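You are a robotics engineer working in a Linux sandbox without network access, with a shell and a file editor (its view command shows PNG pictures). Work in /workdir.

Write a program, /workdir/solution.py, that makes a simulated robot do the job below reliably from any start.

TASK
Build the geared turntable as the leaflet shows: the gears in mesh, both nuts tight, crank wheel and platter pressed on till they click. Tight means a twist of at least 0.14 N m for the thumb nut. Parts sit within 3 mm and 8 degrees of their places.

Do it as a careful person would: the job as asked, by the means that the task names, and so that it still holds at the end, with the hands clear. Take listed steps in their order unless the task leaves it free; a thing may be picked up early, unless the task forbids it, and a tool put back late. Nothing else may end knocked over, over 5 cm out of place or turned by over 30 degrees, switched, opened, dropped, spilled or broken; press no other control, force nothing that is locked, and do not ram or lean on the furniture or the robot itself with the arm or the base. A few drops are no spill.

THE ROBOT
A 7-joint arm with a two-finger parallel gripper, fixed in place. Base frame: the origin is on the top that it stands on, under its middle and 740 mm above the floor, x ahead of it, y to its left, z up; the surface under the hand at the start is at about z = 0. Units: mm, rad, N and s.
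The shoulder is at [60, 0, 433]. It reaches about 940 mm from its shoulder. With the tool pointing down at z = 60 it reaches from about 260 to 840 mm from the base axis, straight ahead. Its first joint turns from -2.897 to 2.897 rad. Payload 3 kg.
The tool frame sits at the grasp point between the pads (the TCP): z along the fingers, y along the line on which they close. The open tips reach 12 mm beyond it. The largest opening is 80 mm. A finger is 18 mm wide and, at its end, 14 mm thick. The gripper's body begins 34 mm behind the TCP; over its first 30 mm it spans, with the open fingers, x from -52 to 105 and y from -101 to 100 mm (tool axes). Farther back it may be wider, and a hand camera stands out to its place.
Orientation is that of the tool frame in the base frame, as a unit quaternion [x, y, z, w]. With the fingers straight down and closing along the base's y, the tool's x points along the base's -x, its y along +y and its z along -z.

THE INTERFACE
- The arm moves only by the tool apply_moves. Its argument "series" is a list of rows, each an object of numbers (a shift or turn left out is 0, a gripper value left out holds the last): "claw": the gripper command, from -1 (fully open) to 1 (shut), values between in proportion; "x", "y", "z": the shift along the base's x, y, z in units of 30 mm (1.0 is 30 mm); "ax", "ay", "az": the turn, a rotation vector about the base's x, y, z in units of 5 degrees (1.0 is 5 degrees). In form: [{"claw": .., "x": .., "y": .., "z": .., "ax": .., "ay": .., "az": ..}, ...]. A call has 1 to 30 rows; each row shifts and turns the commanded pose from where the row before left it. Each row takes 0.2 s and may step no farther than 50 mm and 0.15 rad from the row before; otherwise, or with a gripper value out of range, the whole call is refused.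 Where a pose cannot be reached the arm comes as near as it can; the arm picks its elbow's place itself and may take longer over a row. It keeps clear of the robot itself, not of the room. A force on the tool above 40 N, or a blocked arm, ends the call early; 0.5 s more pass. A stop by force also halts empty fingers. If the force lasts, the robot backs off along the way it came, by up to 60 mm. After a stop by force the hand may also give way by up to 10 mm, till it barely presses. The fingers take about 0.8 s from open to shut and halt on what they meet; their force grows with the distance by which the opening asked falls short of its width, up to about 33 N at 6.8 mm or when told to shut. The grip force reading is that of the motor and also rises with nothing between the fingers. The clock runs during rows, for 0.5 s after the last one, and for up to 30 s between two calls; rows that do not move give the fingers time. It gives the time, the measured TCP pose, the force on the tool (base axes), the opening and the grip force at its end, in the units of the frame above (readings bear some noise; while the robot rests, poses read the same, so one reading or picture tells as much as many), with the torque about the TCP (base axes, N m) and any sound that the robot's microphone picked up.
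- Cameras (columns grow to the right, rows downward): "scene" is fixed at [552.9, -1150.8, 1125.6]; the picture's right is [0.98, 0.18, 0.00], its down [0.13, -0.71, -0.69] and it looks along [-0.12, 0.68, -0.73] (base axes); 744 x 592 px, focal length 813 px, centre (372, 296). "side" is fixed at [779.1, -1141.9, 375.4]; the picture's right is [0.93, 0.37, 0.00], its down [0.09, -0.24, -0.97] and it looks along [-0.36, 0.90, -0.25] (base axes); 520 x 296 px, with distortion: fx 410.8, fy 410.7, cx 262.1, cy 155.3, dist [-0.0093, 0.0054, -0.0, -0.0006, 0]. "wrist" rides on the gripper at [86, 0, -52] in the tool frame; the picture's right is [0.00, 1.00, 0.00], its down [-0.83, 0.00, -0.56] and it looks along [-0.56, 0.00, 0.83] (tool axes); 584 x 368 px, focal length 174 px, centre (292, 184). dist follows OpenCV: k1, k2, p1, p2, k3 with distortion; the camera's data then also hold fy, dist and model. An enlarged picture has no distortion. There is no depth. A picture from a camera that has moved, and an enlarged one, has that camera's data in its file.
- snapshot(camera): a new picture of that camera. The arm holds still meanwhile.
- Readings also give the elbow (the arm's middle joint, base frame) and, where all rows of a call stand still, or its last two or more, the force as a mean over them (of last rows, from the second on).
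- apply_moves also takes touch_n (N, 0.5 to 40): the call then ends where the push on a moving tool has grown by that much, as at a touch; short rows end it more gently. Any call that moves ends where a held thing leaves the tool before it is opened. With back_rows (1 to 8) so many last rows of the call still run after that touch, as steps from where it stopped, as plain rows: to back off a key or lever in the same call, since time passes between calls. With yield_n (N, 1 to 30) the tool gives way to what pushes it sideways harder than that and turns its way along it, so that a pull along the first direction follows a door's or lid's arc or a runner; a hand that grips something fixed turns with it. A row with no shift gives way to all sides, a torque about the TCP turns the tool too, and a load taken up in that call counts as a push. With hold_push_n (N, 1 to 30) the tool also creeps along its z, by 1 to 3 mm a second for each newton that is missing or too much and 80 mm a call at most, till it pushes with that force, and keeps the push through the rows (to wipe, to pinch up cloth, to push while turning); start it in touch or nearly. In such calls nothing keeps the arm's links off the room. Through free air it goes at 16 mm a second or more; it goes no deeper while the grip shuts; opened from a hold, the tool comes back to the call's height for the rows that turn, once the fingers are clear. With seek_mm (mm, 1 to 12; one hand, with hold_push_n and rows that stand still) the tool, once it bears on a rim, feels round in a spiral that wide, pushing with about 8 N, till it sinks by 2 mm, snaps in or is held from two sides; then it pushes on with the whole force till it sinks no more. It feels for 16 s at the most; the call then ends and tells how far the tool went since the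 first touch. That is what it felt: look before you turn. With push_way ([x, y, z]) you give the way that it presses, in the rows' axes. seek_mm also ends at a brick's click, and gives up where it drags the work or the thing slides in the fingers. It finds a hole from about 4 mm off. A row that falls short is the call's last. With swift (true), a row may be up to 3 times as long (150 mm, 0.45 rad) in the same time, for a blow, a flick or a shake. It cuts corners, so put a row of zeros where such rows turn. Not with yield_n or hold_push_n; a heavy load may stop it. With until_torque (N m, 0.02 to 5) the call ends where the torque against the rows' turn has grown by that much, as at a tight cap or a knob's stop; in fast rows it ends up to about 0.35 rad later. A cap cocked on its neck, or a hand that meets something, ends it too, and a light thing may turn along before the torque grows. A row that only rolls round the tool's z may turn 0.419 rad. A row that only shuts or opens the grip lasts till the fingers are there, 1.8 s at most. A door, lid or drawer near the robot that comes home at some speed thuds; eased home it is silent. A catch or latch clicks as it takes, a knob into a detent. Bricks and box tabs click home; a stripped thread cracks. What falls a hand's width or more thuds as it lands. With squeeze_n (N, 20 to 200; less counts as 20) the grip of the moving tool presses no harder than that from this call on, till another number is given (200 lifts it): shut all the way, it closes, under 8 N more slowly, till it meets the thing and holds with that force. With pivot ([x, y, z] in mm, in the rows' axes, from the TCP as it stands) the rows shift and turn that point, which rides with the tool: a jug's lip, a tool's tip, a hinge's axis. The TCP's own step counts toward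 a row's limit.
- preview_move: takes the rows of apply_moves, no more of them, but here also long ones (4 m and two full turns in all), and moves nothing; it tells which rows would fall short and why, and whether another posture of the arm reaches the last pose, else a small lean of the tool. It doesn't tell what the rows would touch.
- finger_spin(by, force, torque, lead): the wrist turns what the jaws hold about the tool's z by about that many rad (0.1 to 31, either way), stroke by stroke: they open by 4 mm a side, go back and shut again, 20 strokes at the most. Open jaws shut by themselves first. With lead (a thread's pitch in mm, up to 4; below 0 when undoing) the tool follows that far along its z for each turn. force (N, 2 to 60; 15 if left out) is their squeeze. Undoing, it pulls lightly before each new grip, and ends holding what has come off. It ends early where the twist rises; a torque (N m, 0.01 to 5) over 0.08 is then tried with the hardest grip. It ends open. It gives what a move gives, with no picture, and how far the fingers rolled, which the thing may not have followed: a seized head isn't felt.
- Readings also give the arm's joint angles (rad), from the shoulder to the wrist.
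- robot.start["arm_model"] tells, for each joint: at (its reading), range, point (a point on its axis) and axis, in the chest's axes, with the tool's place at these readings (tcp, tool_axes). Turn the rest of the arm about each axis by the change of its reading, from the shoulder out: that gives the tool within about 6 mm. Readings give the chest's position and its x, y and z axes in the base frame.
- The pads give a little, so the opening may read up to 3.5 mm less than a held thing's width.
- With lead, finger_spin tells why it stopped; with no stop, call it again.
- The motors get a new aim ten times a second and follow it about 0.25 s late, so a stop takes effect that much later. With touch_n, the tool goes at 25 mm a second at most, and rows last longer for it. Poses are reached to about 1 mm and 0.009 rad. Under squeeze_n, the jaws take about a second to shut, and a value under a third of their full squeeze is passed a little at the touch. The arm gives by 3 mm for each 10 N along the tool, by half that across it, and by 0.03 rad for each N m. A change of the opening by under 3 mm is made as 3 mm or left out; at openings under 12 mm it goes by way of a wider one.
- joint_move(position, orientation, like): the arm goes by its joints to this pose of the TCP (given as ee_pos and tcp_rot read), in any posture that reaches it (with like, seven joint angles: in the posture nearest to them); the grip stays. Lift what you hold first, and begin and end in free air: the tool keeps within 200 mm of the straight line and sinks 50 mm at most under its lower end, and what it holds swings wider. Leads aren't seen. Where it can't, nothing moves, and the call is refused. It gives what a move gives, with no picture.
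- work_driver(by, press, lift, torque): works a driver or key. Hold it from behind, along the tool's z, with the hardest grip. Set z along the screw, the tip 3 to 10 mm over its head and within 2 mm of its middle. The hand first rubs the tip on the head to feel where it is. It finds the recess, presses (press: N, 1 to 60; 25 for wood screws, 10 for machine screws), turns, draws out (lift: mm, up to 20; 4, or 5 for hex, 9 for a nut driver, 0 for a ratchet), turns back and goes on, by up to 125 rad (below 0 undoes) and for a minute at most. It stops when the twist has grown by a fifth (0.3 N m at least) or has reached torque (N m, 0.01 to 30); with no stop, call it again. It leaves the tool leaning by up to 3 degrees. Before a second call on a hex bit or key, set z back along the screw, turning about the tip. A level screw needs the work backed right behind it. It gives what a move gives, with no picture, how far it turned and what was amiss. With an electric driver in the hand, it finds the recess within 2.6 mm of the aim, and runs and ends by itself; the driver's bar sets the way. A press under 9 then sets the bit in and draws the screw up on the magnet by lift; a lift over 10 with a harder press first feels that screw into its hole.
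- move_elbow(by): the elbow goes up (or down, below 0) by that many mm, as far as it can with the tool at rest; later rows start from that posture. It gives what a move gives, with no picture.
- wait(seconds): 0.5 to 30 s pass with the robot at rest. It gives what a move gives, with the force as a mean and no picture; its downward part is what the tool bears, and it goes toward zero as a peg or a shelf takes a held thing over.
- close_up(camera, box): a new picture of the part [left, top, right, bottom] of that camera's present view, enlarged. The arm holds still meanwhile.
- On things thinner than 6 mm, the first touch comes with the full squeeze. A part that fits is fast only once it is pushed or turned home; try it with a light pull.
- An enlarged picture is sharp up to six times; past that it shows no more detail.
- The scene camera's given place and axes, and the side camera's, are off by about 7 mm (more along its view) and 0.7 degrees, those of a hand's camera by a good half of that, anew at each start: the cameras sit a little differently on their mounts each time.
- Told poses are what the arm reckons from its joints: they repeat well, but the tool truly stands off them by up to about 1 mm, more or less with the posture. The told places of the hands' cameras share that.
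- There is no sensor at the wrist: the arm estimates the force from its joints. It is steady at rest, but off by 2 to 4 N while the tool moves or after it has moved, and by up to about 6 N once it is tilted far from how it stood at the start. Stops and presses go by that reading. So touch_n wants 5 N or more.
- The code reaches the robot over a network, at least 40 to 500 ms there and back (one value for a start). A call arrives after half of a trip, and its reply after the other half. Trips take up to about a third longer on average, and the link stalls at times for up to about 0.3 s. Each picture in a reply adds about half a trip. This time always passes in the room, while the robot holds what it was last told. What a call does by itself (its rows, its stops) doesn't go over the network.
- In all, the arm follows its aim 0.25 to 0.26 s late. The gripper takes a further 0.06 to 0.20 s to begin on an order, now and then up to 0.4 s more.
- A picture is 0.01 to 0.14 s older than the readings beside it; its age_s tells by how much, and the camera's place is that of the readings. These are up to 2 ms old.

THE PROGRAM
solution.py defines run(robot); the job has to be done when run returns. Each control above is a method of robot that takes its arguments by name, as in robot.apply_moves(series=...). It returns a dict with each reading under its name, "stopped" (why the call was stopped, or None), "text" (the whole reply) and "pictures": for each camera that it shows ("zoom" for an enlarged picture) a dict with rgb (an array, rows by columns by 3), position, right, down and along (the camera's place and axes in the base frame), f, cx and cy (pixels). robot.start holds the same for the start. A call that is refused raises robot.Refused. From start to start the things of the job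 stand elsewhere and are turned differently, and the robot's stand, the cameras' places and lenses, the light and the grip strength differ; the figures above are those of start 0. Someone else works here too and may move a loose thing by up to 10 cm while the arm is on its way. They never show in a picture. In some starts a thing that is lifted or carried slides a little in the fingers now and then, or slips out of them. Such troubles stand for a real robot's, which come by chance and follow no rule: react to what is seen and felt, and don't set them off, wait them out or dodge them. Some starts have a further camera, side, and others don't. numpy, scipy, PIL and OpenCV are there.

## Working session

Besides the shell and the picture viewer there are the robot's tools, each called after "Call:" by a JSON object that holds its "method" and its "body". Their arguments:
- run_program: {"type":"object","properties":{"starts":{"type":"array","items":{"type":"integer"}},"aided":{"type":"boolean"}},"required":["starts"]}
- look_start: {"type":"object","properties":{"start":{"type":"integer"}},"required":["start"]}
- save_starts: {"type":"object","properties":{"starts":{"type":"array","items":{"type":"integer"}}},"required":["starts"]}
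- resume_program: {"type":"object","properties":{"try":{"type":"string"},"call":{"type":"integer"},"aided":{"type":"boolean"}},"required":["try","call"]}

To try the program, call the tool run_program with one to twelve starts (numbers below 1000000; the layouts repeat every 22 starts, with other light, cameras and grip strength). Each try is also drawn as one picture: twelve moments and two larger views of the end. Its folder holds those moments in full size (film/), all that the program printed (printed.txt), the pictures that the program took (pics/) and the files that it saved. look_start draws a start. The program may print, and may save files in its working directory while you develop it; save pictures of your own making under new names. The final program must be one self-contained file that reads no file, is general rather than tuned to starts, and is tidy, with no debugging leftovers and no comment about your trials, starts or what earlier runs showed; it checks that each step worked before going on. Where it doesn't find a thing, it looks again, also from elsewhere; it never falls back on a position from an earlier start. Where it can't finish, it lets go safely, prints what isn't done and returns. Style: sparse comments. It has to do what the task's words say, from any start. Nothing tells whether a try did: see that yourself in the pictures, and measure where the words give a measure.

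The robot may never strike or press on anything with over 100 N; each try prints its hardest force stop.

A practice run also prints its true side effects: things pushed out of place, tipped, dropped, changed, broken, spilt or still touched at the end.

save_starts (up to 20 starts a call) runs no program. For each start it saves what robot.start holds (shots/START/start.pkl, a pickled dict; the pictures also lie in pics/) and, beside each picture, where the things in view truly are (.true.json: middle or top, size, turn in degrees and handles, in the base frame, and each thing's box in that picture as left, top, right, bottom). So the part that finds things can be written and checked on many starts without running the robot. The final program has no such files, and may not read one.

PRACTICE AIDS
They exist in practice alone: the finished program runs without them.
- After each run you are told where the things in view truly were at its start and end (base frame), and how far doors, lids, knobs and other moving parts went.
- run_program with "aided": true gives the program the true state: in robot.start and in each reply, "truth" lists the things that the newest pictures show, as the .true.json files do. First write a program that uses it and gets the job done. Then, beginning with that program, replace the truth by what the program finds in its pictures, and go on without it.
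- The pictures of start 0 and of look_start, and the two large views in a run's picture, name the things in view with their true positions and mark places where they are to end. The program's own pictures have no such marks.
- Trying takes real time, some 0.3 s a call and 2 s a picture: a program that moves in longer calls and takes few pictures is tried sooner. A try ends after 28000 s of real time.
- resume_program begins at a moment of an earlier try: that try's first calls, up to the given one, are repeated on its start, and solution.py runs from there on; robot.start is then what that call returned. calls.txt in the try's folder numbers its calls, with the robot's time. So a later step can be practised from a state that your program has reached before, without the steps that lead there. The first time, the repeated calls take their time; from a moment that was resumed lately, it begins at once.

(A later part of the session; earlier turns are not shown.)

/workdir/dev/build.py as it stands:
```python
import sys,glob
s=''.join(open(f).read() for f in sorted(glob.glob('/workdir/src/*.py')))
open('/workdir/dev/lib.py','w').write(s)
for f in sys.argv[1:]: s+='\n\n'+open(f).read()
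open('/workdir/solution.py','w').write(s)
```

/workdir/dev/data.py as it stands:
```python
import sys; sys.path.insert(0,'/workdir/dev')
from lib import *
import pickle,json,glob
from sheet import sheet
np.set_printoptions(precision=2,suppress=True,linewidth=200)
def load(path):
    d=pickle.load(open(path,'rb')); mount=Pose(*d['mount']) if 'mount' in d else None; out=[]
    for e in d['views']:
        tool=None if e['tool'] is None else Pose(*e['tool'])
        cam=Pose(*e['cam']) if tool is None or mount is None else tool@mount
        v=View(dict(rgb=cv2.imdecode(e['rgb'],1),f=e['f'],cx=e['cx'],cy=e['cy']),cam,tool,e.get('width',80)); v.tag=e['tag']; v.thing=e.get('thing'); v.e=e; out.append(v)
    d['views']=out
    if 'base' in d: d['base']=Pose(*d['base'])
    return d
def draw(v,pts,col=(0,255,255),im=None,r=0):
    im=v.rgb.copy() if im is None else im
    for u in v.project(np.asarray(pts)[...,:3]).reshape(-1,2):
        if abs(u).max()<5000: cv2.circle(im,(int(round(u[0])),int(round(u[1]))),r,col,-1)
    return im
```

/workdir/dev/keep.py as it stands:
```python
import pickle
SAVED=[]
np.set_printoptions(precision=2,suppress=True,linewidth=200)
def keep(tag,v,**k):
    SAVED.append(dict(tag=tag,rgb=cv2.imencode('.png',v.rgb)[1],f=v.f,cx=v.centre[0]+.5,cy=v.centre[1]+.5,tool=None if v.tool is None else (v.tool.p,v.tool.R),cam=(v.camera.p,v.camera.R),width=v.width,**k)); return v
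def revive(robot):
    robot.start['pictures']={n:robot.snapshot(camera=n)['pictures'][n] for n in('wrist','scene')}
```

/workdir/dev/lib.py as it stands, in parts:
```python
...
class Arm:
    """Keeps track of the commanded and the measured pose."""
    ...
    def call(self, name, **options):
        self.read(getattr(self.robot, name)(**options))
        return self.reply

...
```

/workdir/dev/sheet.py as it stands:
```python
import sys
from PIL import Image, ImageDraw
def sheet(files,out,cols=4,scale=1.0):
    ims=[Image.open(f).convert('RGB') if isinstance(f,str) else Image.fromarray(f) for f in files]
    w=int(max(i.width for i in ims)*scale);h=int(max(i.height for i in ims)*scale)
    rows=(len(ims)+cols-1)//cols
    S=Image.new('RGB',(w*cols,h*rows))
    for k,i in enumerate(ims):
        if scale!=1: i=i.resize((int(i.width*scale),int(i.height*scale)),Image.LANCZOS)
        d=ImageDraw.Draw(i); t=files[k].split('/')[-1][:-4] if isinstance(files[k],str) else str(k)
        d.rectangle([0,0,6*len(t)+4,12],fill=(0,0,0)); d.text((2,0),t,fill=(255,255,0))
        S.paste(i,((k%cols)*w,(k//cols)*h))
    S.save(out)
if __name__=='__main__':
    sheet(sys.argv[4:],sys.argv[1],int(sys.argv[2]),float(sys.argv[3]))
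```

Call:
{"method": "resume_program", "body": {"try": "runs/013_start2", "call": 93}}

```text
start 2: the program ran to its end; ended at 105 s after 18 calls; force stops 0; side effects: none; picture: runs/016_start2/film.png
truly, at the start (base frame, mm): thrust bearing middle [313.0, -81.0, 4.0], turned -108.0 degrees; bridge pillar middle [344.0, 0.0, 18.0], turned 110.0 degrees; thrust bearing middle [285.0, 50.0, 4.0], turned -83.0 degrees; bridge pillar middle [286.0, 146.0, 18.0], turned -153.0 degrees; short spacer middle [497.0, 315.0, 8.0], turned -12.0 degrees; long spacer middle [486.0, -74.0, 13.0], turned -139.0 degrees; drive gear middle [470.0, 358.0, 24.0], turned -82.0 degrees; double gear middle [662.0, 469.0, 9.0], turned -55.0 degrees; double gear middle [422.0, 291.0, 9.0], turned -47.0 degrees; platter gear middle [764.0, 286.0, 15.0], turned -3.0 degrees; gear bridge middle [653.0, 154.0, 15.0], turned -127.0 degrees; thumb nut middle [392.0, 3.0, 6.0], turned -45.0 degrees; thumb nut middle [400.0, 191.0, 6.0], turned 145.0 degrees; crank wheel middle [570.0, 386.0, 20.0], turned -77.0 degrees; platter middle [431.0, 58.0, 10.0], turned 2.0 degrees; parts rest middle [653.0, 154.0, 6.0], turned -127.0 degrees
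truly, at the end (base frame, mm): thrust bearing middle [591.0, 265.0, 39.0], turned -44.0 degrees; thrust bearing middle [285.0, 50.0, 4.0], turned -83.0 degrees; bridge pillar middle [286.0, 146.0, 18.0], turned -153.0 degrees; short spacer middle [497.0, 315.0, 8.0], turned -12.0 degrees; drive gear middle [470.0, 358.0, 24.0], turned -82.0 degrees; double gear middle [662.0, 469.0, 9.0], turned -55.0 degrees; double gear middle [422.0, 291.0, 9.0], turned -47.0 degrees; platter gear middle [764.0, 286.0, 15.0], turned -3.0 degrees; gear bridge middle [653.0, 154.0, 15.0], turned -127.0 degrees; thumb nut middle [400.0, 191.0, 6.0], turned 145.0 degrees; crank wheel middle [570.0, 386.0, 20.0], turned -77.0 degrees; turntable base middle [552.0, 226.0, 32.0], turned -135.0 degrees; parts rest middle [653.0, 154.0, 6.0], turned -127.0 degrees; leaflet middle [856.0, 67.0, 133.0], turned -143.0 degrees
(0, 0, -4) [589.4, 266.0, 54.1] [-0.16, -0.11, 2.1] [0.15, -0.01, -0.09] 
(0, 0, -3) [589.9, 266.1, 52.8] [-1.14, -0.75, 5.19] [-0.02, -0.04, 0.01] 
(0, 0, -3) [590.2, 266.2, 51.5] [-1.28, -2.47, 8.91] [0.0, 0.01, 0.04] 
(-0.4, -0.4, 0) [590.2, 266.2, 51.4] [1.18, -1.17, 8.33] [0.0, 0.01, 0.04] 
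(-0.4, -0.4, 0) [590.1, 266.2, 51.4] [1.19, -1.22, 8.31] [-0.01, -0.01, 0.04] 
(-0.4, -0.4, 0) [590.1, 266.2, 51.4] [2.62, 0.95, 7.41] [0.01, -0.02, 0.03] 
(0, 0, -2) [590.1, 266.2, 51.4] [0.48, -0.14, 12.21] [0.0, 0.01, 0.03] 
(0, 0, -2) [590.4, 266.1, 50.1] [-1.03, -0.16, 15.25] [-0.14, 0.12, 0.11] 
(0, 0, -2) [590.4, 266.1, 49.5] [-2.45, -1.17, 18.1] [0.02, 0.12, 0.23] 
(0, 0, 0) [590.4, 266.1, 49.4] [-0.26, -0.44, 2.56] [-0.01, 0.14, 0.19]
```

```bash
cd /workdir && python3 - <<'E'
import sys; sys.path.insert(0,'dev')
from data import *
d=load(sorted(glob.glob('runs/*_start2/data.pkl'))[-1])
sheet([cv2.resize(v.rgb,(584,368)) for v in d['views'][:6]],'pics/a.png',3,0.8)
E
```

```text
(no output)
```

View /workdir/pics/a.png

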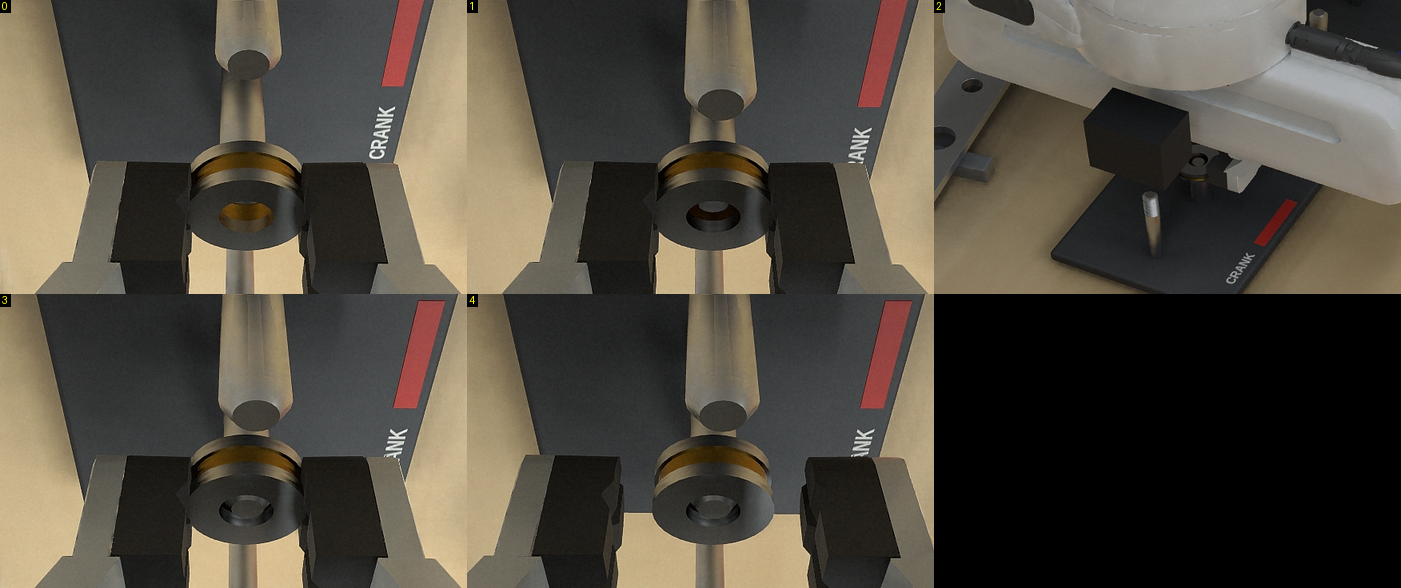

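```bash
cd /workdir && cat > dev/exp3.py <<'E'
def run(robot):
    arm=Arm(robot)
    for k in range(22):
        r=arm.call('apply_moves',series=[{'z':-1/30}]*2+[{},{}]); print(r['ee_pos'],r['mean force'],r['gripper_width'],r['stopped'] or '',{a:b for a,b in r.items() if 'ound' in a or 'hear' in a})
        if r['stopped'] or r['ee_pos'][2]<24: break
E
python3 dev/build.py dev/keep.py dev/exp3.py
```

```text
(no output)
```

Call:
{"method": "resume_program", "body": {"try": "runs/013_start2", "call": 93}}

```text
start 2: the program ran to its end; ended at 118 s after 21 calls; force stops 0; side effects: tt bearing0 is still touched; picture: runs/017_start2/film.png
truly, at the start (base frame, mm): thrust bearing middle [313.0, -81.0, 4.0], turned -108.0 degrees; bridge pillar middle [344.0, 0.0, 18.0], turned 110.0 degrees; thrust bearing middle [285.0, 50.0, 4.0], turned -83.0 degrees; bridge pillar middle [286.0, 146.0, 18.0], turned -153.0 degrees; short spacer middle [497.0, 315.0, 8.0], turned -12.0 degrees; long spacer middle [486.0, -74.0, 13.0], turned -139.0 degrees; drive gear middle [470.0, 358.0, 24.0], turned -82.0 degrees; double gear middle [662.0, 469.0, 9.0], turned -55.0 degrees; double gear middle [422.0, 291.0, 9.0], turned -47.0 degrees; platter gear middle [764.0, 286.0, 15.0], turned -3.0 degrees; gear bridge middle [653.0, 154.0, 15.0], turned -127.0 degrees; thumb nut middle [392.0, 3.0, 6.0], turned -45.0 degrees; thumb nut middle [400.0, 191.0, 6.0], turned 145.0 degrees; crank wheel middle [570.0, 386.0, 20.0], turned -77.0 degrees; platter middle [431.0, 58.0, 10.0], turned 2.0 degrees; parts rest middle [653.0, 154.0, 6.0], turned -127.0 degrees
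truly, at the end (base frame, mm): thrust bearing middle [591.0, 265.0, 13.0], turned -44.0 degrees; thrust bearing middle [285.0, 50.0, 4.0], turned -83.0 degrees; bridge pillar middle [286.0, 146.0, 18.0], turned -153.0 degrees; short spacer middle [497.0, 315.0, 8.0], turned -12.0 degrees; drive gear middle [470.0, 358.0, 24.0], turned -82.0 degrees; double gear middle [662.0, 469.0, 9.0], turned -55.0 degrees; double gear middle [422.0, 291.0, 9.0], turned -47.0 degrees; platter gear middle [764.0, 286.0, 15.0], turned -3.0 degrees; gear bridge middle [653.0, 154.0, 15.0], turned -127.0 degrees; thumb nut middle [400.0, 191.0, 6.0], turned 145.0 degrees; crank wheel middle [570.0, 386.0, 20.0], turned -77.0 degrees; turntable base middle [552.0, 226.0, 32.0], turned -135.0 degrees; parts rest middle [653.0, 154.0, 6.0], turned -127.0 degrees; leaflet middle [856.0, 67.0, 133.0], turned -143.0 degrees
[589.4, 266.0, 56.9] [0.25, -0.33, 1.11] 17.6  {}
[589.4, 265.8, 54.5] [0.75, -0.05, 1.74] 17.6  {}
[589.8, 265.7, 53.4] [-1.04, -0.05, 4.52] 17.6  {}
[590.2, 266.2, 52.6] [-0.91, -1.24, 7.72] 17.6  {}
[590.4, 266.3, 51.4] [0.45, -2.11, 9.75] 17.6  {}
[590.4, 266.3, 51.4] [-1.59, -3.15, 14.23] 17.6  {}
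[590.2, 266.3, 50.1] [-3.14, -3.99, 15.89] 17.6  {}
[590.4, 266.2, 49.2] [-4.31, -4.65, 18.0] 17.6  {}
[590.4, 266.3, 47.5] [-6.23, -4.17, 18.96] 17.6  {}
[590.3, 266.3, 46.1] [-5.09, -2.56, 18.13] 17.6  {}
[590.4, 266.3, 44.0] [-4.48, -3.51, 19.53] 17.6  {}
[590.4, 266.0, 41.8] [-4.0, -2.16, 18.58] 17.6  {}
[590.4, 266.3, 39.9] [-3.61, -2.95, 18.23] 17.6  {}
[590.3, 266.2, 37.8] [-2.97, -2.92, 18.75] 17.6  {}
[590.3, 266.2, 35.3] [-3.27, -2.14, 18.6] 17.6  {}
[590.4, 266.1, 33.2] [-3.62, -1.78, 19.37] 17.6  {}
[590.4, 266.4, 31.3] [-3.78, -2.85, 19.2] 17.6  {}
[590.5, 266.3, 29.6] [-3.94, -2.05, 18.88] 17.6  {}
[590.3, 266.2, 27.7] [-3.52, -1.25, 18.73] 17.6  {}
[590.4, 266.2, 25.4] [-3.65, -1.67, 18.5] 17.6  {}
[590.5, 266.4, 23.4] [-5.65, -2.01, 18.76] 17.6  {}
```

```bash
cd /workdir && ls -R src dev | head -60 && wc -l src/*.py && cat src/a_core.py
```

```text
dev:
build.py
collect.py
data.py
exp1.py
exp2.py
exp3.py
fix0.npy
fix1.npy
keep.py
leaf.py
lib.py
m1.py
m2.py
m3.py
main1.py
sheet.py
t1.py
t10.py
t11.py
t2.py
t3.py
t4.py
t5.py
t6.py
t7.py
t8.py
t9.py
trace.py
vis0.py

src:
a_core.py
b_view.py
c_parts.py
d_site.py
e_plan.py
f_bench.py
g_build.py
  235 src/a_core.py
  197 src/b_view.py
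  192 src/c_parts.py
  188 src/d_site.py
  121 src/e_plan.py
  258 src/f_bench.py
   83 src/g_build.py
 1274 total
"""Builds the geared turntable in the order of the leaflet. Units: mm, rad, N."""
import itertools
from dataclasses import dataclass

import cv2
import numpy as np
from scipy.optimize import least_squares
from scipy.spatial.transform import Rotation

PI = np.pi
DEG = PI / 180
UP = np.array([0.0, 0.0, 1.0])
FLIP = np.diag([1.0, -1.0, -1.0])
SHOULDER = np.array([60.0, 0.0, 433.0])
TIP = 12.0
LEAST_STRETCH, MOST_STRETCH = 216.0, 716.0


class Trouble(Exception):
    """A step did not work."""


class Slipped(Trouble):
    """The held part has left the fingers."""


def norm(v, axis=None):
    return np.linalg.norm(v, axis=axis)


def unit(v):
    return np.asarray(v, float) / norm(v)


def wrap(angle, period=2 * PI):
    return (angle + period / 2) % period - period / 2


def turn(vector):
    return Rotation.from_rotvec(vector).as_matrix()


def turn_of(matrix):
    return Rotation.from_matrix(matrix).as_rotvec()


def about_z(angle):
    c, s = np.cos(angle), np.sin(angle)
    return np.array([[c, -s, 0], [s, c, 0], [0, 0, 1.0]])


def level(angle):
    return np.array([np.cos(angle), np.sin(angle), 0.0])


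def bearing_of(v):
    return np.arctan2(v[1], v[0])


def at_height(p, z):
    return np.array([p[0], p[1], z], float)


def swing(a, b):
    """The shortest turn from direction a to direction b."""
    axis = np.cross(a, b)
    s = norm(axis)
    if s < 1e-9:
        return np.zeros(3) if np.dot(a, b) > 0 else PI * unit(np.cross(a, [0.6, 0.8, 0.1]))
    return axis / s * np.arctan2(s, np.dot(a, b))


def azimuth(p):
    return bearing_of(p - SHOULDER)


def tool_axes(heading, lean=0.0):
    """Fingers down, camera side towards heading; a positive lean raises the camera side."""
    return about_z(heading) @ FLIP @ turn([0, lean, 0])


def split(R):
    tilt = swing(-UP, R[:, 2])
    return bearing_of(turn(-tilt) @ R[:, 0]), tilt


def wrist_roll(p, heading):
    """How far the wrist is rolled from where the camera faces the robot."""
    return wrap(heading - azimuth(p) - 225 * DEG) + 45 * DEG


@dataclass
class Pose:
    p: np.ndarray
    R: np.ndarray

    def __call__(self, points):
        return np.asarray(points, float) @ self.R.T + self.p

    def local(self, points):
        return (np.asarray(points, float) - self.p) @ self.R

    def __matmul__(self, other):
        return Pose(self(other.p), self.R @ other.R)

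    def inverse(self):
        return Pose(-self.p @ self.R, self.R.T)

    def shifted(self, by):
        return Pose(self.p + by, self.R)

    def raised_to(self, z):
        return Pose(at_height(self.p, z), self.R)

    @property
    def yaw(self):
        return bearing_of(self.R[:, 0])

    @property
    def tilt(self):
        return np.arccos(np.clip(self.R[2, 2], -1, 1))


def flat_pose(x, y, z, yaw):
    return Pose(np.array([x, y, z], float), about_z(yaw))


def outward(p):
    return level(azimuth(p))


def wrist_centre(pose):
    z = pose.R[:, 2]
    return pose.p - 210 * z - 88 * unit(outward(pose.p) - z * (z @ outward(pose.p)))


def stretch(pose):
    """The distance from the shoulder to the wrist, which the elbow's range bounds."""
    return norm(wrist_centre(pose) - SHOULDER)


def within_reach(pose):
    """The pose, pushed away from the robot as far as the folded elbow needs."""
    while stretch(pose) < LEAST_STRETCH:
        pose = pose.shifted(outward(pose.p) * 0.5)
    return pose


def between(a, b, shares):
    """Tool poses on the way from a to b: round the robot, and rolled the way that the wrist allows."""
    (h0, t0), (h1, t1) = split(a.R), split(b.R)
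    sweep = wrap(azimuth(b.p) - azimuth(a.p))
    roll = wrap(h1 - h0)
    if abs(roll) > 25 * DEG or abs(sweep) > 10 * DEG:
        roll = sweep + wrist_roll(b.p, h1) - wrist_roll(a.p, h0)
    end, t1 = SHOULDER + about_z(-sweep) @ (b.p - SHOULDER), about_z(-sweep) @ t1
    return [within_reach(Pose(SHOULDER + about_z(s * sweep) @ (a.p + s * (end - a.p) - SHOULDER),
                              turn(about_z(s * sweep) @ (t0 + s * (t1 - t0))) @ tool_axes(h0 + s * roll)))
            for s in shares]


class Arm:
    """Keeps track of the commanded and the measured pose."""

    def __init__(self, robot):
        self.robot = robot
        self.sounds = []
        self.read(robot.start)
        self.aim = self.pose

    def read(self, reply):
        self.reply = reply
        self.pose = Pose(np.array(reply["ee_pos"], float), Rotation.from_quat(reply["tcp_rot"]).as_matrix())
        self.force = np.array(reply.get("mean force", reply["wrist_force"]), float)
        self.width = reply["gripper_width"]
        self.stopped = reply["stopped"]

    def call(self, name, **options):
        self.read(getattr(self.robot, name)(**options))
        return self.reply

    def rows(self, poses):
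        """The rows through these poses, rounded as the controller rounds them, and where they end."""
        rows, at = [], self.aim
        for pose in poses:
            shift, twist = (pose.p - at.p).round(1), turn_of(pose.R @ at.R.T).round(3)
            rows.append(dict(zip(("x", "y", "z", "ax", "ay", "az"), np.r_[shift / 30, twist / (5 * DEG)].tolist())))
            at = Pose(at.p + shift, turn(twist) @ at.R)
        return rows, at

    def follow(self, poses, rest=0, **options):
        """Runs through the poses, one a row. Returns False where the arm was stopped on the way."""
        poses = list(poses) + [poses[-1]] * rest
        for k in range(0, len(poses), 30):
            start, chunk = self.aim, poses[k:k + 30]
            rows, end = self.rows(chunk)
            self.call("apply_moves", series=rows, **options)
            self.aim = end
            if self.stopped or "hold_push_n" in options or "yield_n" in options:
                self.aim = self.pose
            if self.stopped and "on the row's line" in self.stopped and norm(chunk[-1].p - start.p) > 1e-6:
                way = unit(chunk[-1].p - start.p)
                self.aim = Pose(start.p + way * ((self.pose.p - start.p) @ way), start.R)
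            if self.stopped:
                return False
        return True

    def line(self, goal, speed=170.0, rest=0, **options):
        way = between(self.aim, goal, np.linspace(0, 1, 13))
        need = max(max(norm(b.p - a.p) / (0.2 * speed), norm(turn_of(b.R @ a.R.T)) / 0.135) for a, b in zip(way, way[1:]))
        count = max(1, int(np.ceil(12 * need)))
        paces = np.r_[0.4, np.ones(count - 1), 0.6, 0.2] if count > 1 and speed > 30 else np.ones(count)
        return self.follow(between(self.aim, goal, np.cumsum(paces) / paces.sum()), rest, **options)

    def settle(self, goal, within=0.35, tries=4):
        """Closes the loop on the measured pose."""
        for _ in range(tries):
            shift, twist = goal.p - self.pose.p, turn_of(goal.R @ self.pose.R.T)
            if norm(shift[:2]) < within and abs(shift[2]) < 2 * within and norm(twist) < 0.006:
                break
            if norm(shift) > 12 or norm(twist) > 0.12:
                raise Trouble("the arm does not get to its aim")
            gain = 1.0 if norm(shift) > 1.5 else 0.6
            self.follow([Pose(self.aim.p + gain * shift, turn(twist * 0.7) @ self.aim.R)], rest=2)
        self.aim = goal

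    def open_to(self, width):
        self.call("apply_moves", series=[{"claw": float(np.clip(1 - width / 40, -1, 1))}])

    def reaches(self, goals):
        poses = [pose for a, b in zip([self.aim] + goals, goals) for pose in between(a, b, np.arange(1, 6) / 5)]
        try:
            return "every row is in reach" in self.robot.preview_move(series=self.rows(poses)[0])["text"]
        except self.robot.Refused:
            return False
```

```bash
cd /workdir && cat src/b_view.py src/c_parts.py
```

```text
# ---------------------------------------------------------------- pictures

WRIST_MOUNT = Pose(np.array([86.3, 0.0, -52.0]),
                   np.array([[0, -0.8271, -0.5621], [1, 0, 0], [0, -0.5621, 0.8271]]))


class View:
    """A picture with the pose of its camera (axes: right, down, along)."""

    def __init__(self, picture, camera, tool=None, width=80.0):
        self.rgb = picture["rgb"]
        self.f = picture["f"]
        self.centre = np.array([picture["cx"], picture["cy"]]) - 0.5
        self.size = np.array(self.rgb.shape[1::-1])
        self.camera, self.tool, self.width = camera, tool, width
        self.smooth = cv2.GaussianBlur(self.rgb.astype(np.float32), (0, 0), 0.8)
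        self.tone = 20 * np.sqrt(self.smooth + 6)

    def project(self, points):
        d = self.camera.local(points)
        return d[..., :2] / np.maximum(d[..., 2:], 1.0) * self.f + self.centre

    def on_plane(self, pixels, z):
        uv = (np.asarray(pixels, float) - self.centre) / self.f
        ray = np.concatenate([uv, np.ones(uv.shape[:-1] + (1,))], -1) @ self.camera.R.T
        return self.camera.p + ray * ((z - self.camera.p[2]) / np.minimum(ray[..., 2:], -0.02))

    def shows(self, points, margin=0):
        uv = self.project(points)
        return np.all((uv >= margin) & (uv <= self.size - 1 - margin), axis=-1)

    def scale(self, point):
        """Pixels per mm at that point."""
        return self.f / max(self.camera.local(point)[2], 1.0)


def sample(image, pixels):
    """Values of an image at any array of pixel places; zero outside."""
    flat = pixels.reshape(-1, 2).astype(np.float32)
    grid = np.pad(flat, ((0, -len(flat) % 1024), (0, 0))).reshape(-1, 1024, 2)
    values = cv2.remap(image, grid[..., 0], grid[..., 1], cv2.INTER_LINEAR)
    return values.reshape((-1,) + image.shape[2:])[:len(flat)].reshape(pixels.shape[:-1] + image.shape[2:])


def fixed_view(picture):
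    u, _, vt = np.linalg.svd(np.array([picture[k] for k in ("right", "down", "along")]).T)
    return View(picture, Pose(np.array(picture["position"], float), u @ vt))


def tints(view):
    """Per pixel: red over green, blue over green and brightness, all as logarithms."""
    r, g, b = np.log(view.smooth + 10).transpose(2, 0, 1)
    return np.dstack([r - g, b - g, (r + g + b) / 3])


def wood_tint(tint):
    """The tint of the table top: the commonest of the wooden ones."""
    t = tint[::3, ::3].reshape(-1, 3)
    wooden = t[(t[:, 0] - t[:, 1] > 0.24) & (t[:, 0] - t[:, 1] < 0.85) & (t[:, 0] > 0) & (t[:, 0] < 0.4) & (t[:, 2] > 3.9)]
    if len(wooden) < 50:
        return np.array([0.15, -0.27, 5.1])
    middle = np.median(wooden, axis=0)
    for _ in range(3):
        near = wooden[norm((wooden - middle) * [1, 1, 0.2], axis=1) < 0.1]
        middle = np.median(near, axis=0) if len(near) else middle
    return middle


def ramp(x, low, high):
    return np.clip((x - low) / (high - low), 0, 1).astype(np.float32)


def colours(view):
    """Soft masks of the kit's colours, judged against the table top in the same picture."""
    if not hasattr(view, "masks"):
        tint = tints(view)
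        u, v, light = (tint - wood_tint(tint)).transpose(2, 0, 1)
        red = ramp(u, 0.14, 0.3) * ramp(u + v, 0.08, 0.28)
        green = ramp(u, -0.3, -0.5) * ramp(v, 0.3, 0.15)
        blue = ramp(v, 0.42, 0.62)
        gold = ramp(v, -0.16, -0.32) * (1 - red) * (1 - green)
        plain = (1 - red) * (1 - green) * (1 - blue) * (1 - gold)
        neutral = plain * np.maximum(ramp(light, -0.6, -0.95), ramp(v - u, 0.17, 0.3))
        view.masks = dict(red=red, green=green, blue=blue, gold=gold, neutral=neutral, wood=plain - neutral)
    return view.masks


class Eyes:
    """Takes pictures; the hand camera's mount is corrected once it has been calibrated."""

    def __init__(self, robot, arm):
        self.robot, self.arm = robot, arm
        self.mount = WRIST_MOUNT
        self.wrist = View(robot.start["pictures"]["wrist"], None)
        self.fixed = {name: fixed_view(p) for name, p in robot.start["pictures"].items() if name != "wrist"}

    def enlarge(self, name, whole, points):
        low, high = np.zeros(2), whole.size
        if points is not None:
            uv = whole.project(points) + 0.5
            low, high = np.clip(uv.min(0), 0, whole.size), np.clip(uv.max(0), 0, whole.size)
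            half = np.maximum(high - low, whole.size / 6) / 2
            middle = np.clip((low + high) / 2, half, whole.size - half)
            low, high = middle - half, middle + half
        box = [int(round(v)) for v in (*low, *high)]
        return self.robot.close_up(camera=name, box=box)["pictures"]["zoom"]

    def look(self, points=None):
        """A picture from the hand that holds these points."""
        self.wrist.camera = self.arm.pose @ self.mount
        return View(self.enlarge("wrist", self.wrist, points), self.wrist.camera, self.arm.pose, self.arm.width)

    def look_from(self, name, points=None):
        return fixed_view(self.enlarge(name, self.fixed[name], points))


def box_around(p, radius, low, high):
    return np.array([(p[0] + radius * np.cos(a), p[1] + radius * np.sin(a), z)
                     for a in np.arange(8) * PI / 4 for z in (low, high)])


# ---------------------------------------------------------------- edges

def circle(radius, z, x=0.0, count=None):
    """Edge samples: each row holds a point and the edge's direction there."""
    a = np.linspace(0, 2 * PI, count or int(np.clip(5 * radius, 16, 72)), endpoint=False)
    c, s, o = np.cos(a), np.sin(a), np.zeros_like(a)
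    return np.stack([x + radius * c, radius * s, z + o, -s, c, o], 1)


def polygon(corners, step, margin=0.2):
    rows = []
    for a, b in zip(corners, np.roll(corners, -1, 0)):
        length = norm(b - a)
        inset = min(margin, 1.5 / length)
        count = int(max(1, round(length / step)))
        rows += [np.r_[a + s * (b - a), unit(b - a)] for s in (np.linspace(inset, 1 - inset, count) if count > 1 else [0.5])]
    return np.array(rows)


def rectangle(middle, a, b, step):
    return polygon(middle + np.array([(-a, -b, 0), (a, -b, 0), (a, b, 0), (-a, b, 0)]), step)


def moved(edges, pose):
    return np.hstack([pose(edges[:, :3]), edges[:, 3:] @ pose.R.T])


def image_edges(view, edges):
    """Pixel places and unit normals of edge samples."""
    uv = view.project(edges[..., :3])
    t = view.project(edges[..., :3] + 0.05 * edges[..., 3:]) - uv
    t /= np.maximum(norm(t, axis=-1)[..., None], 1e-9)
    return uv, np.stack([t[..., 1], -t[..., 0]], -1)


def grain(view):
    if not hasattr(view, "noise"):
        view.noise = float(np.median(norm(np.diff(view.tone[::2], axis=1), axis=2))) + 0.15
    return view.noise


def nearest_edges(view, edges, reach):
    """Searches across each edge sample; gives the places found, the normals and which ones are sound."""
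    uv, n = image_edges(view, edges)
    offsets = np.arange(-reach - 1, reach + 1.01, 0.5)
    line = uv[:, None] + n[:, None] * offsets[None, :, None]
    profile = sum(sample(view.tone, line + k * n[:, None, ::-1] * (1, -1)) for k in (-1.5, 0, 1.5)) / 3
    slope, offsets = norm(profile[:, 2:] - profile[:, :-2], axis=2), offsets[1:-1]
    peak = (slope[:, 1:-1] >= slope[:, :-2]) & (slope[:, 1:-1] > slope[:, 2:])
    merit = np.sqrt(slope[:, 1:-1]) * peak * np.exp(-0.5 * (offsets[1:-1] / reach) ** 2)
    i, k = np.arange(len(uv)), np.argmax(merit, 1) + 1
    a, b, c = slope[i, k - 1], slope[i, k], slope[i, k + 1]
    offset = offsets[k] + 0.25 * np.clip((a - c) / np.minimum(a - 2 * b + c, -1e-6), -1, 1)
    sound = peak[i, k - 1] & (b > 2 * grain(view)) & view.shows(edges[:, :3], reach + 3)
    return uv + n * offset[:, None], n, sound


def ridges(view, blur):
    """Thin edges as a field of doubled angles, about 1 long on an edge and spread by blur pixels."""
    if not hasattr(view, "thin"):
        gx, gy = (cv2.Sobel(view.tone, cv2.CV_32F, *d, scale=0.125) for d in ((1, 0), (0, 1)))
        a, b = (cv2.GaussianBlur(v.sum(2), (0, 0), 0.7) for v in (gx * gx - gy * gy, 2 * gx * gy))
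        power, angle = np.hypot(a, b), np.arctan2(b, a) / 2
        grid, step = np.dstack(np.meshgrid(*map(np.arange, view.size))), np.dstack([np.cos(angle), np.sin(angle)])
        crest = (power >= sample(power, grid + step)) & (power > sample(power, grid - step))
        view.thin = np.dstack([a, b]) * (crest / (power + (2 * grain(view)) ** 2))[..., None]
    return cv2.GaussianBlur(view.thin.astype(np.float32), (0, 0), blur) * 2.5 * blur


def agreement(view, field, edges, shifts=np.zeros((1, 3))):
    """For each shift, how well the edge samples lie on edges of the picture (0 to about 1)."""
    nx, ny = image_edges(view, edges)[1].T
    found = sample(field, view.project(edges[None, :, :3] + shifts[:, None]))
    return np.clip(found[..., 0] * (nx * nx - ny * ny) + found[..., 1] * 2 * nx * ny, -0.3, 1).mean(1)


# ---------------------------------------------------------------- parts

@dataclass
class Grip:
    """Height of the TCP on the part, the part's width there, and the turns and offsets that are allowed."""
    z: float
    width: float
    turn: float = 0.0
    period: float = 0.0
    slides: tuple = (0,)
    shifts: tuple = (0,)
    cost: float = 0.0


@dataclass(eq=False)
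class Kind:
    """Solids are upright cylinders (x, radius, low, high); walls are those whose sides show as edges."""
    name: str
    colour: str
    solids: list
    edges: np.ndarray
    walls: list
    period: float
    grips: list

    def __post_init__(self):
        self.height = max(high for _, _, _, high in self.solids)
        self.radius = max(abs(x) + r for x, r, _, _ in self.solids)
        self.hull = np.vstack([circle(r, z, x, 16)[:, :3] for x, r, *zs in self.solids for z in zs])


def teeth(count, z, phase=0.0):
    tip, root = count + 2.0, count - 2.4
    flanks = [(count - 1.4, 1.45, -0.05), (count + 0.8, 1.0, -0.4)] if count > 12 else [(10.7, 1.2, 0.1), (13.0, 0.9, -0.42)]
    tooth = [(r, s * half, z, *unit([1, s * slant, 0])) for r, half, slant in flanks for s in (-1, 1)]
    tooth = np.vstack([tooth, [tip, 0, z, 0, 1, 0], circle(root, z, count=2 * count)[1]])
    return np.vstack([moved(tooth, flat_pose(0, 0, 0, phase + 2 * PI * k / count)) for k in range(count)])


def hexagon(top):
    def corners(radius, z):
        return np.array([at_height(radius * level(a), z) for a in (np.arange(6) + 0.5) * PI / 3])
    return polygon(corners(4.6, top), 1.5, 0.25)


def tube(name, colour, radius, bore, height, grip_z):
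    body = [(0, radius, 0, height)]
    return Kind(name, colour, body, np.vstack([circle(radius, height), circle(bore, height)]), body, 0,
                [Grip(grip_z, 2 * radius, slides=(0, -3, 3))])


WIDE_SLIDES = (0, -6, 6, -11, 11, -15, 15)
WHEEL_GRIP = Grip(13.5, 51.6, 7.5 * DEG, 15 * DEG, WIDE_SLIDES, cost=12)
BEARING = tube("thrust bearing", "neutral", 9.5, 4.2, 7, 13.3)
SHORT_SPACER = tube("short spacer", "neutral", 7, 4.2, 16, 18)
LONG_SPACER = tube("long spacer", "green", 7, 4.2, 25, 23.5)
PILLAR = tube("pillar", "neutral", 7, 3.3, 35, 30)
NUT = tube("thumb nut", "gold", 9.7, 3.3, 11, 13.5)
DRIVE_GEAR = Kind("drive gear", "red", [(0, 14, 0, 8), (0, 7, 8, 36), (0, 5.3, 36, 47)],
                  np.vstack([teeth(12, 8), hexagon(47)]), [(0, 7, 8, 36)], 60 * DEG, [Grip(32, 14)])
DOUBLE_GEAR = Kind("double gear", "gold", [(0, 26, 0, 8), (0, 14, 8, 17)],
                   np.vstack([teeth(24, 8), teeth(12, 17, 22.5 * DEG), circle(4.2, 17)]), [],
                   30 * DEG, [Grip(21.5, 27.2, 7.5 * DEG, 30 * DEG), WHEEL_GRIP])
PLATTER_GEAR = Kind("platter gear", "blue", [(0, 26, 0, 8), (0, 7, 8, 18), (0, 5.3, 18, 29)],
                    np.vstack([teeth(24, 8), hexagon(29)]), [(0, 7, 8, 18)], 60 * DEG, [Grip(21.5, 14), WHEEL_GRIP])
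CRANK = Kind("crank wheel", "red", [(0, 10, 0, 12), (0, 23.6, 12, 20), (16, 4.5, 20, 39)],
             circle(23.5, 20), [(16, 4.5, 20, 38)], 2 * PI, [Grip(22, 48, slides=WIDE_SLIDES)])
PLATTER = Kind("platter", "blue", [(0, 10, 0, 12), (0, 28.6, 12, 19.4), (0, 26, 19, 20)],
               np.vstack([circle(28.5, 19.4), circle(26, 20)]), [], 0, [Grip(22, 58, slides=WIDE_SLIDES)])
BRIDGE_HOLES = [(s * x, r) for x, r in ((18.25, 4.5), (54.75, 7.6), (92.75, 3.5)) for s in (-1, 1)]
BRIDGE = Kind("bridge", "neutral", [(x, 13, 0, 6) for x in np.linspace(-90, 90, 19)],
              np.vstack([rectangle(6 * UP, 103, 13, 6)] + [circle(r, 6, x, 16) for x, r in BRIDGE_HOLES]), [],
              PI, [Grip(11, 26, 0, PI, (0, -10, 10, -20, 20), (0, -7, 7, -14, 14))])
SMALL_KINDS = [BEARING, SHORT_SPACER, LONG_SPACER, PILLAR, NUT, DRIVE_GEAR, DOUBLE_GEAR, PLATTER_GEAR, CRANK, PLATTER]


@dataclass(eq=False)
class Thing:
    kind: Kind
    pose: Pose
    merit: float = 0.0

    @property
    def middle(self):
        return self.pose(UP * self.kind.height / 2)

    def surround(self, margin):
        """Points that frame the thing in a picture."""
        return (self.pose(self.kind.hull)[:, None] + margin * np.vstack([np.eye(3), -np.eye(3)])).reshape(-1, 3)

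    def distance(self, points):
        """How far each point is outside the thing; below zero inside."""
        p, solids = self.pose.local(points)[..., None, :], np.array(self.kind.solids, float)
        sideways = np.hypot(p[..., 0] - solids[:, 0], p[..., 1]) - solids[:, 1]
        return np.maximum(sideways, np.maximum(solids[:, 2] - p[..., 2], p[..., 2] - solids[:, 3])).min(-1)


def in_hand_shape(points, width):
    """Which points (tool axes) lie within the fingers or the gripper's body."""
    x, y, z = abs(points[..., 0]), abs(points[..., 1]) - width / 2, points[..., 2]
    out = np.clip(-0.7 * (z + 5), 0, 12)
    return ((x < 10.5) & (y > out - 0.5) & (y < 15.5 + out) & (z < TIP + 0.5)) | ((z < -33) & (x < 22))


def outline(view, thing, others=()):
    """The thing's edge samples, in its own axes, that the camera can see."""
    eye, rows = thing.pose.local(view.camera.p), [thing.kind.edges]
    for x, radius, low, high in thing.kind.walls:
        way, span = eye[:2] - (x, 0), np.arange(low + 1.5, high - 1, 1.5)
        if norm(way) > 1.5 * radius:
            for side in (-1, 1):
                foot = radius * level(bearing_of(way) + side * np.arccos(radius / norm(way))) + (x, 0, 0)
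                rows.append(np.array([np.r_[at_height(foot, z), UP] for z in span]).reshape(-1, 6))
            rows.append(circle(radius, low, x)[::2])
    edges = np.vstack(rows)
    points = thing.pose(edges[:, :3])
    ways = view.camera.p - points
    rays = points[:, None] + (ways / norm(ways, axis=1)[:, None])[:, None] * np.geomspace(0.8, 110, 36)[:, None]
    hidden = np.any([(other.distance(rays) < (-0.2 if other is thing else 0.5)).any(1) for other in (thing, *others)], 0)
    if view.tool:
        hidden |= in_hand_shape(view.tool.local(rays), view.width).any(1)
    return edges[~hidden & view.shows(points, 4)]


def nudged(pose, change, frame):
    """The pose shifted and turned about its own origin, both along the axes of frame."""
    return Pose(pose.p + frame @ change[:3], turn(frame @ change[3:]) @ pose.R)


def grid_of(*axes):
    return np.array(list(itertools.product(*axes)), float)


def steps(half, step):
    return np.arange(-(half // step), half // step + 1) * step


def refine(views, thing, freedom, frame=np.eye(3), others=(), reaches=(1.2, 0.7, 0.4)):
    """Fits the pose to the edges nearby; freedom gives how far each of the six changes may be expected to go."""
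    freedom, x = np.array(freedom, float), np.zeros(6)
    for reach in reaches:
        now, found = Thing(thing.kind, nudged(thing.pose, x * freedom, frame)), []
        for view in views:
            edges, scale = outline(view, now, others), view.scale(now.middle)
            if len(edges) > 5:
                places, normals, sound = nearest_edges(view, moved(edges, now.pose), max(2.0, reach * scale))
                found.append((view, edges[sound, :3], places[sound], normals[sound] / (0.5 + 0.08 * scale)))

        def residuals(y):
            pose = nudged(thing.pose, y * freedom, frame)
            misses = np.concatenate([[0]] + [((view.project(pose(p)) - q) * n).sum(1) for view, p, q, n in found])
            return np.r_[np.sign(misses) * np.sqrt(np.log1p(misses ** 2)), y]
        x = least_squares(residuals, x, method="lm", max_nfev=120, ftol=1e-4).x
    fitted = Thing(thing.kind, nudged(thing.pose, x * freedom, frame))
    seen = [(view, moved(edges, fitted.pose)) for view in views for edges in [outline(view, fitted, others)] if len(edges)]
    total = sum(len(edges) * agreement(view, ridges(view, 1 + 0.08 * view.scale(fitted.middle)), edges)[0] for view, edges in seen)
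    fitted.merit = total / max(sum(len(edges) for _, edges in seen), 0.3 * len(thing.kind.edges))
    return fitted


def match(view, thing, shifts, turns, freedom, frame=np.eye(3), others=()):
    """Tries all shifts and turns on the picture's edges, then refines the best few."""
    field, trials = ridges(view, max(1.0, 0.45 * view.scale(thing.middle))), []
    shifts = shifts @ frame.T
    for twist in turns:
        turned = Thing(thing.kind, nudged(thing.pose, np.r_[0, 0, 0, twist], frame))
        edges = outline(view, turned, others)
        if len(edges) > 5:
            scores = agreement(view, field, moved(edges, turned.pose), shifts)
            for _ in range(2):
                best = np.argmax(scores)
                trials.append((scores[best], turned.pose.shifted(shifts[best])))
                scores[norm(shifts - shifts[best], axis=1) < 2] = -1
    trials.sort(key=lambda trial: -trial[0])
    fits = [refine([view], Thing(thing.kind, pose), freedom, frame, others)
            for score, pose in trials[:4] if score >= 0.8 * trials[0][0]]
    return max(fits, key=lambda fit: fit.merit, default=Thing(thing.kind, thing.pose))


def yaws_of(kind):
    """Turns about the axis that cover the part's symmetry."""
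    step = {CRANK: 4 * DEG, DRIVE_GEAR: 4 * DEG}.get(kind, 2.5 * DEG)
    return grid_of([0], [0], np.arange(0, max(kind.period, step / 2), step))


def match_standing(view, thing, spread=7.0):
    """The exact place of a part that stands on the table."""
    shifts = grid_of(steps(spread, 0.8), steps(spread, 0.8), [0])
    turns = grid_of([0], [0], steps(4 * DEG, 0.4 * DEG)) if thing.kind is BRIDGE else yaws_of(thing.kind)
    return match(view, thing, shifts, turns, [3, 3, 0.1, 0, 0, 0.1 * (thing.kind.period > 0)])
```

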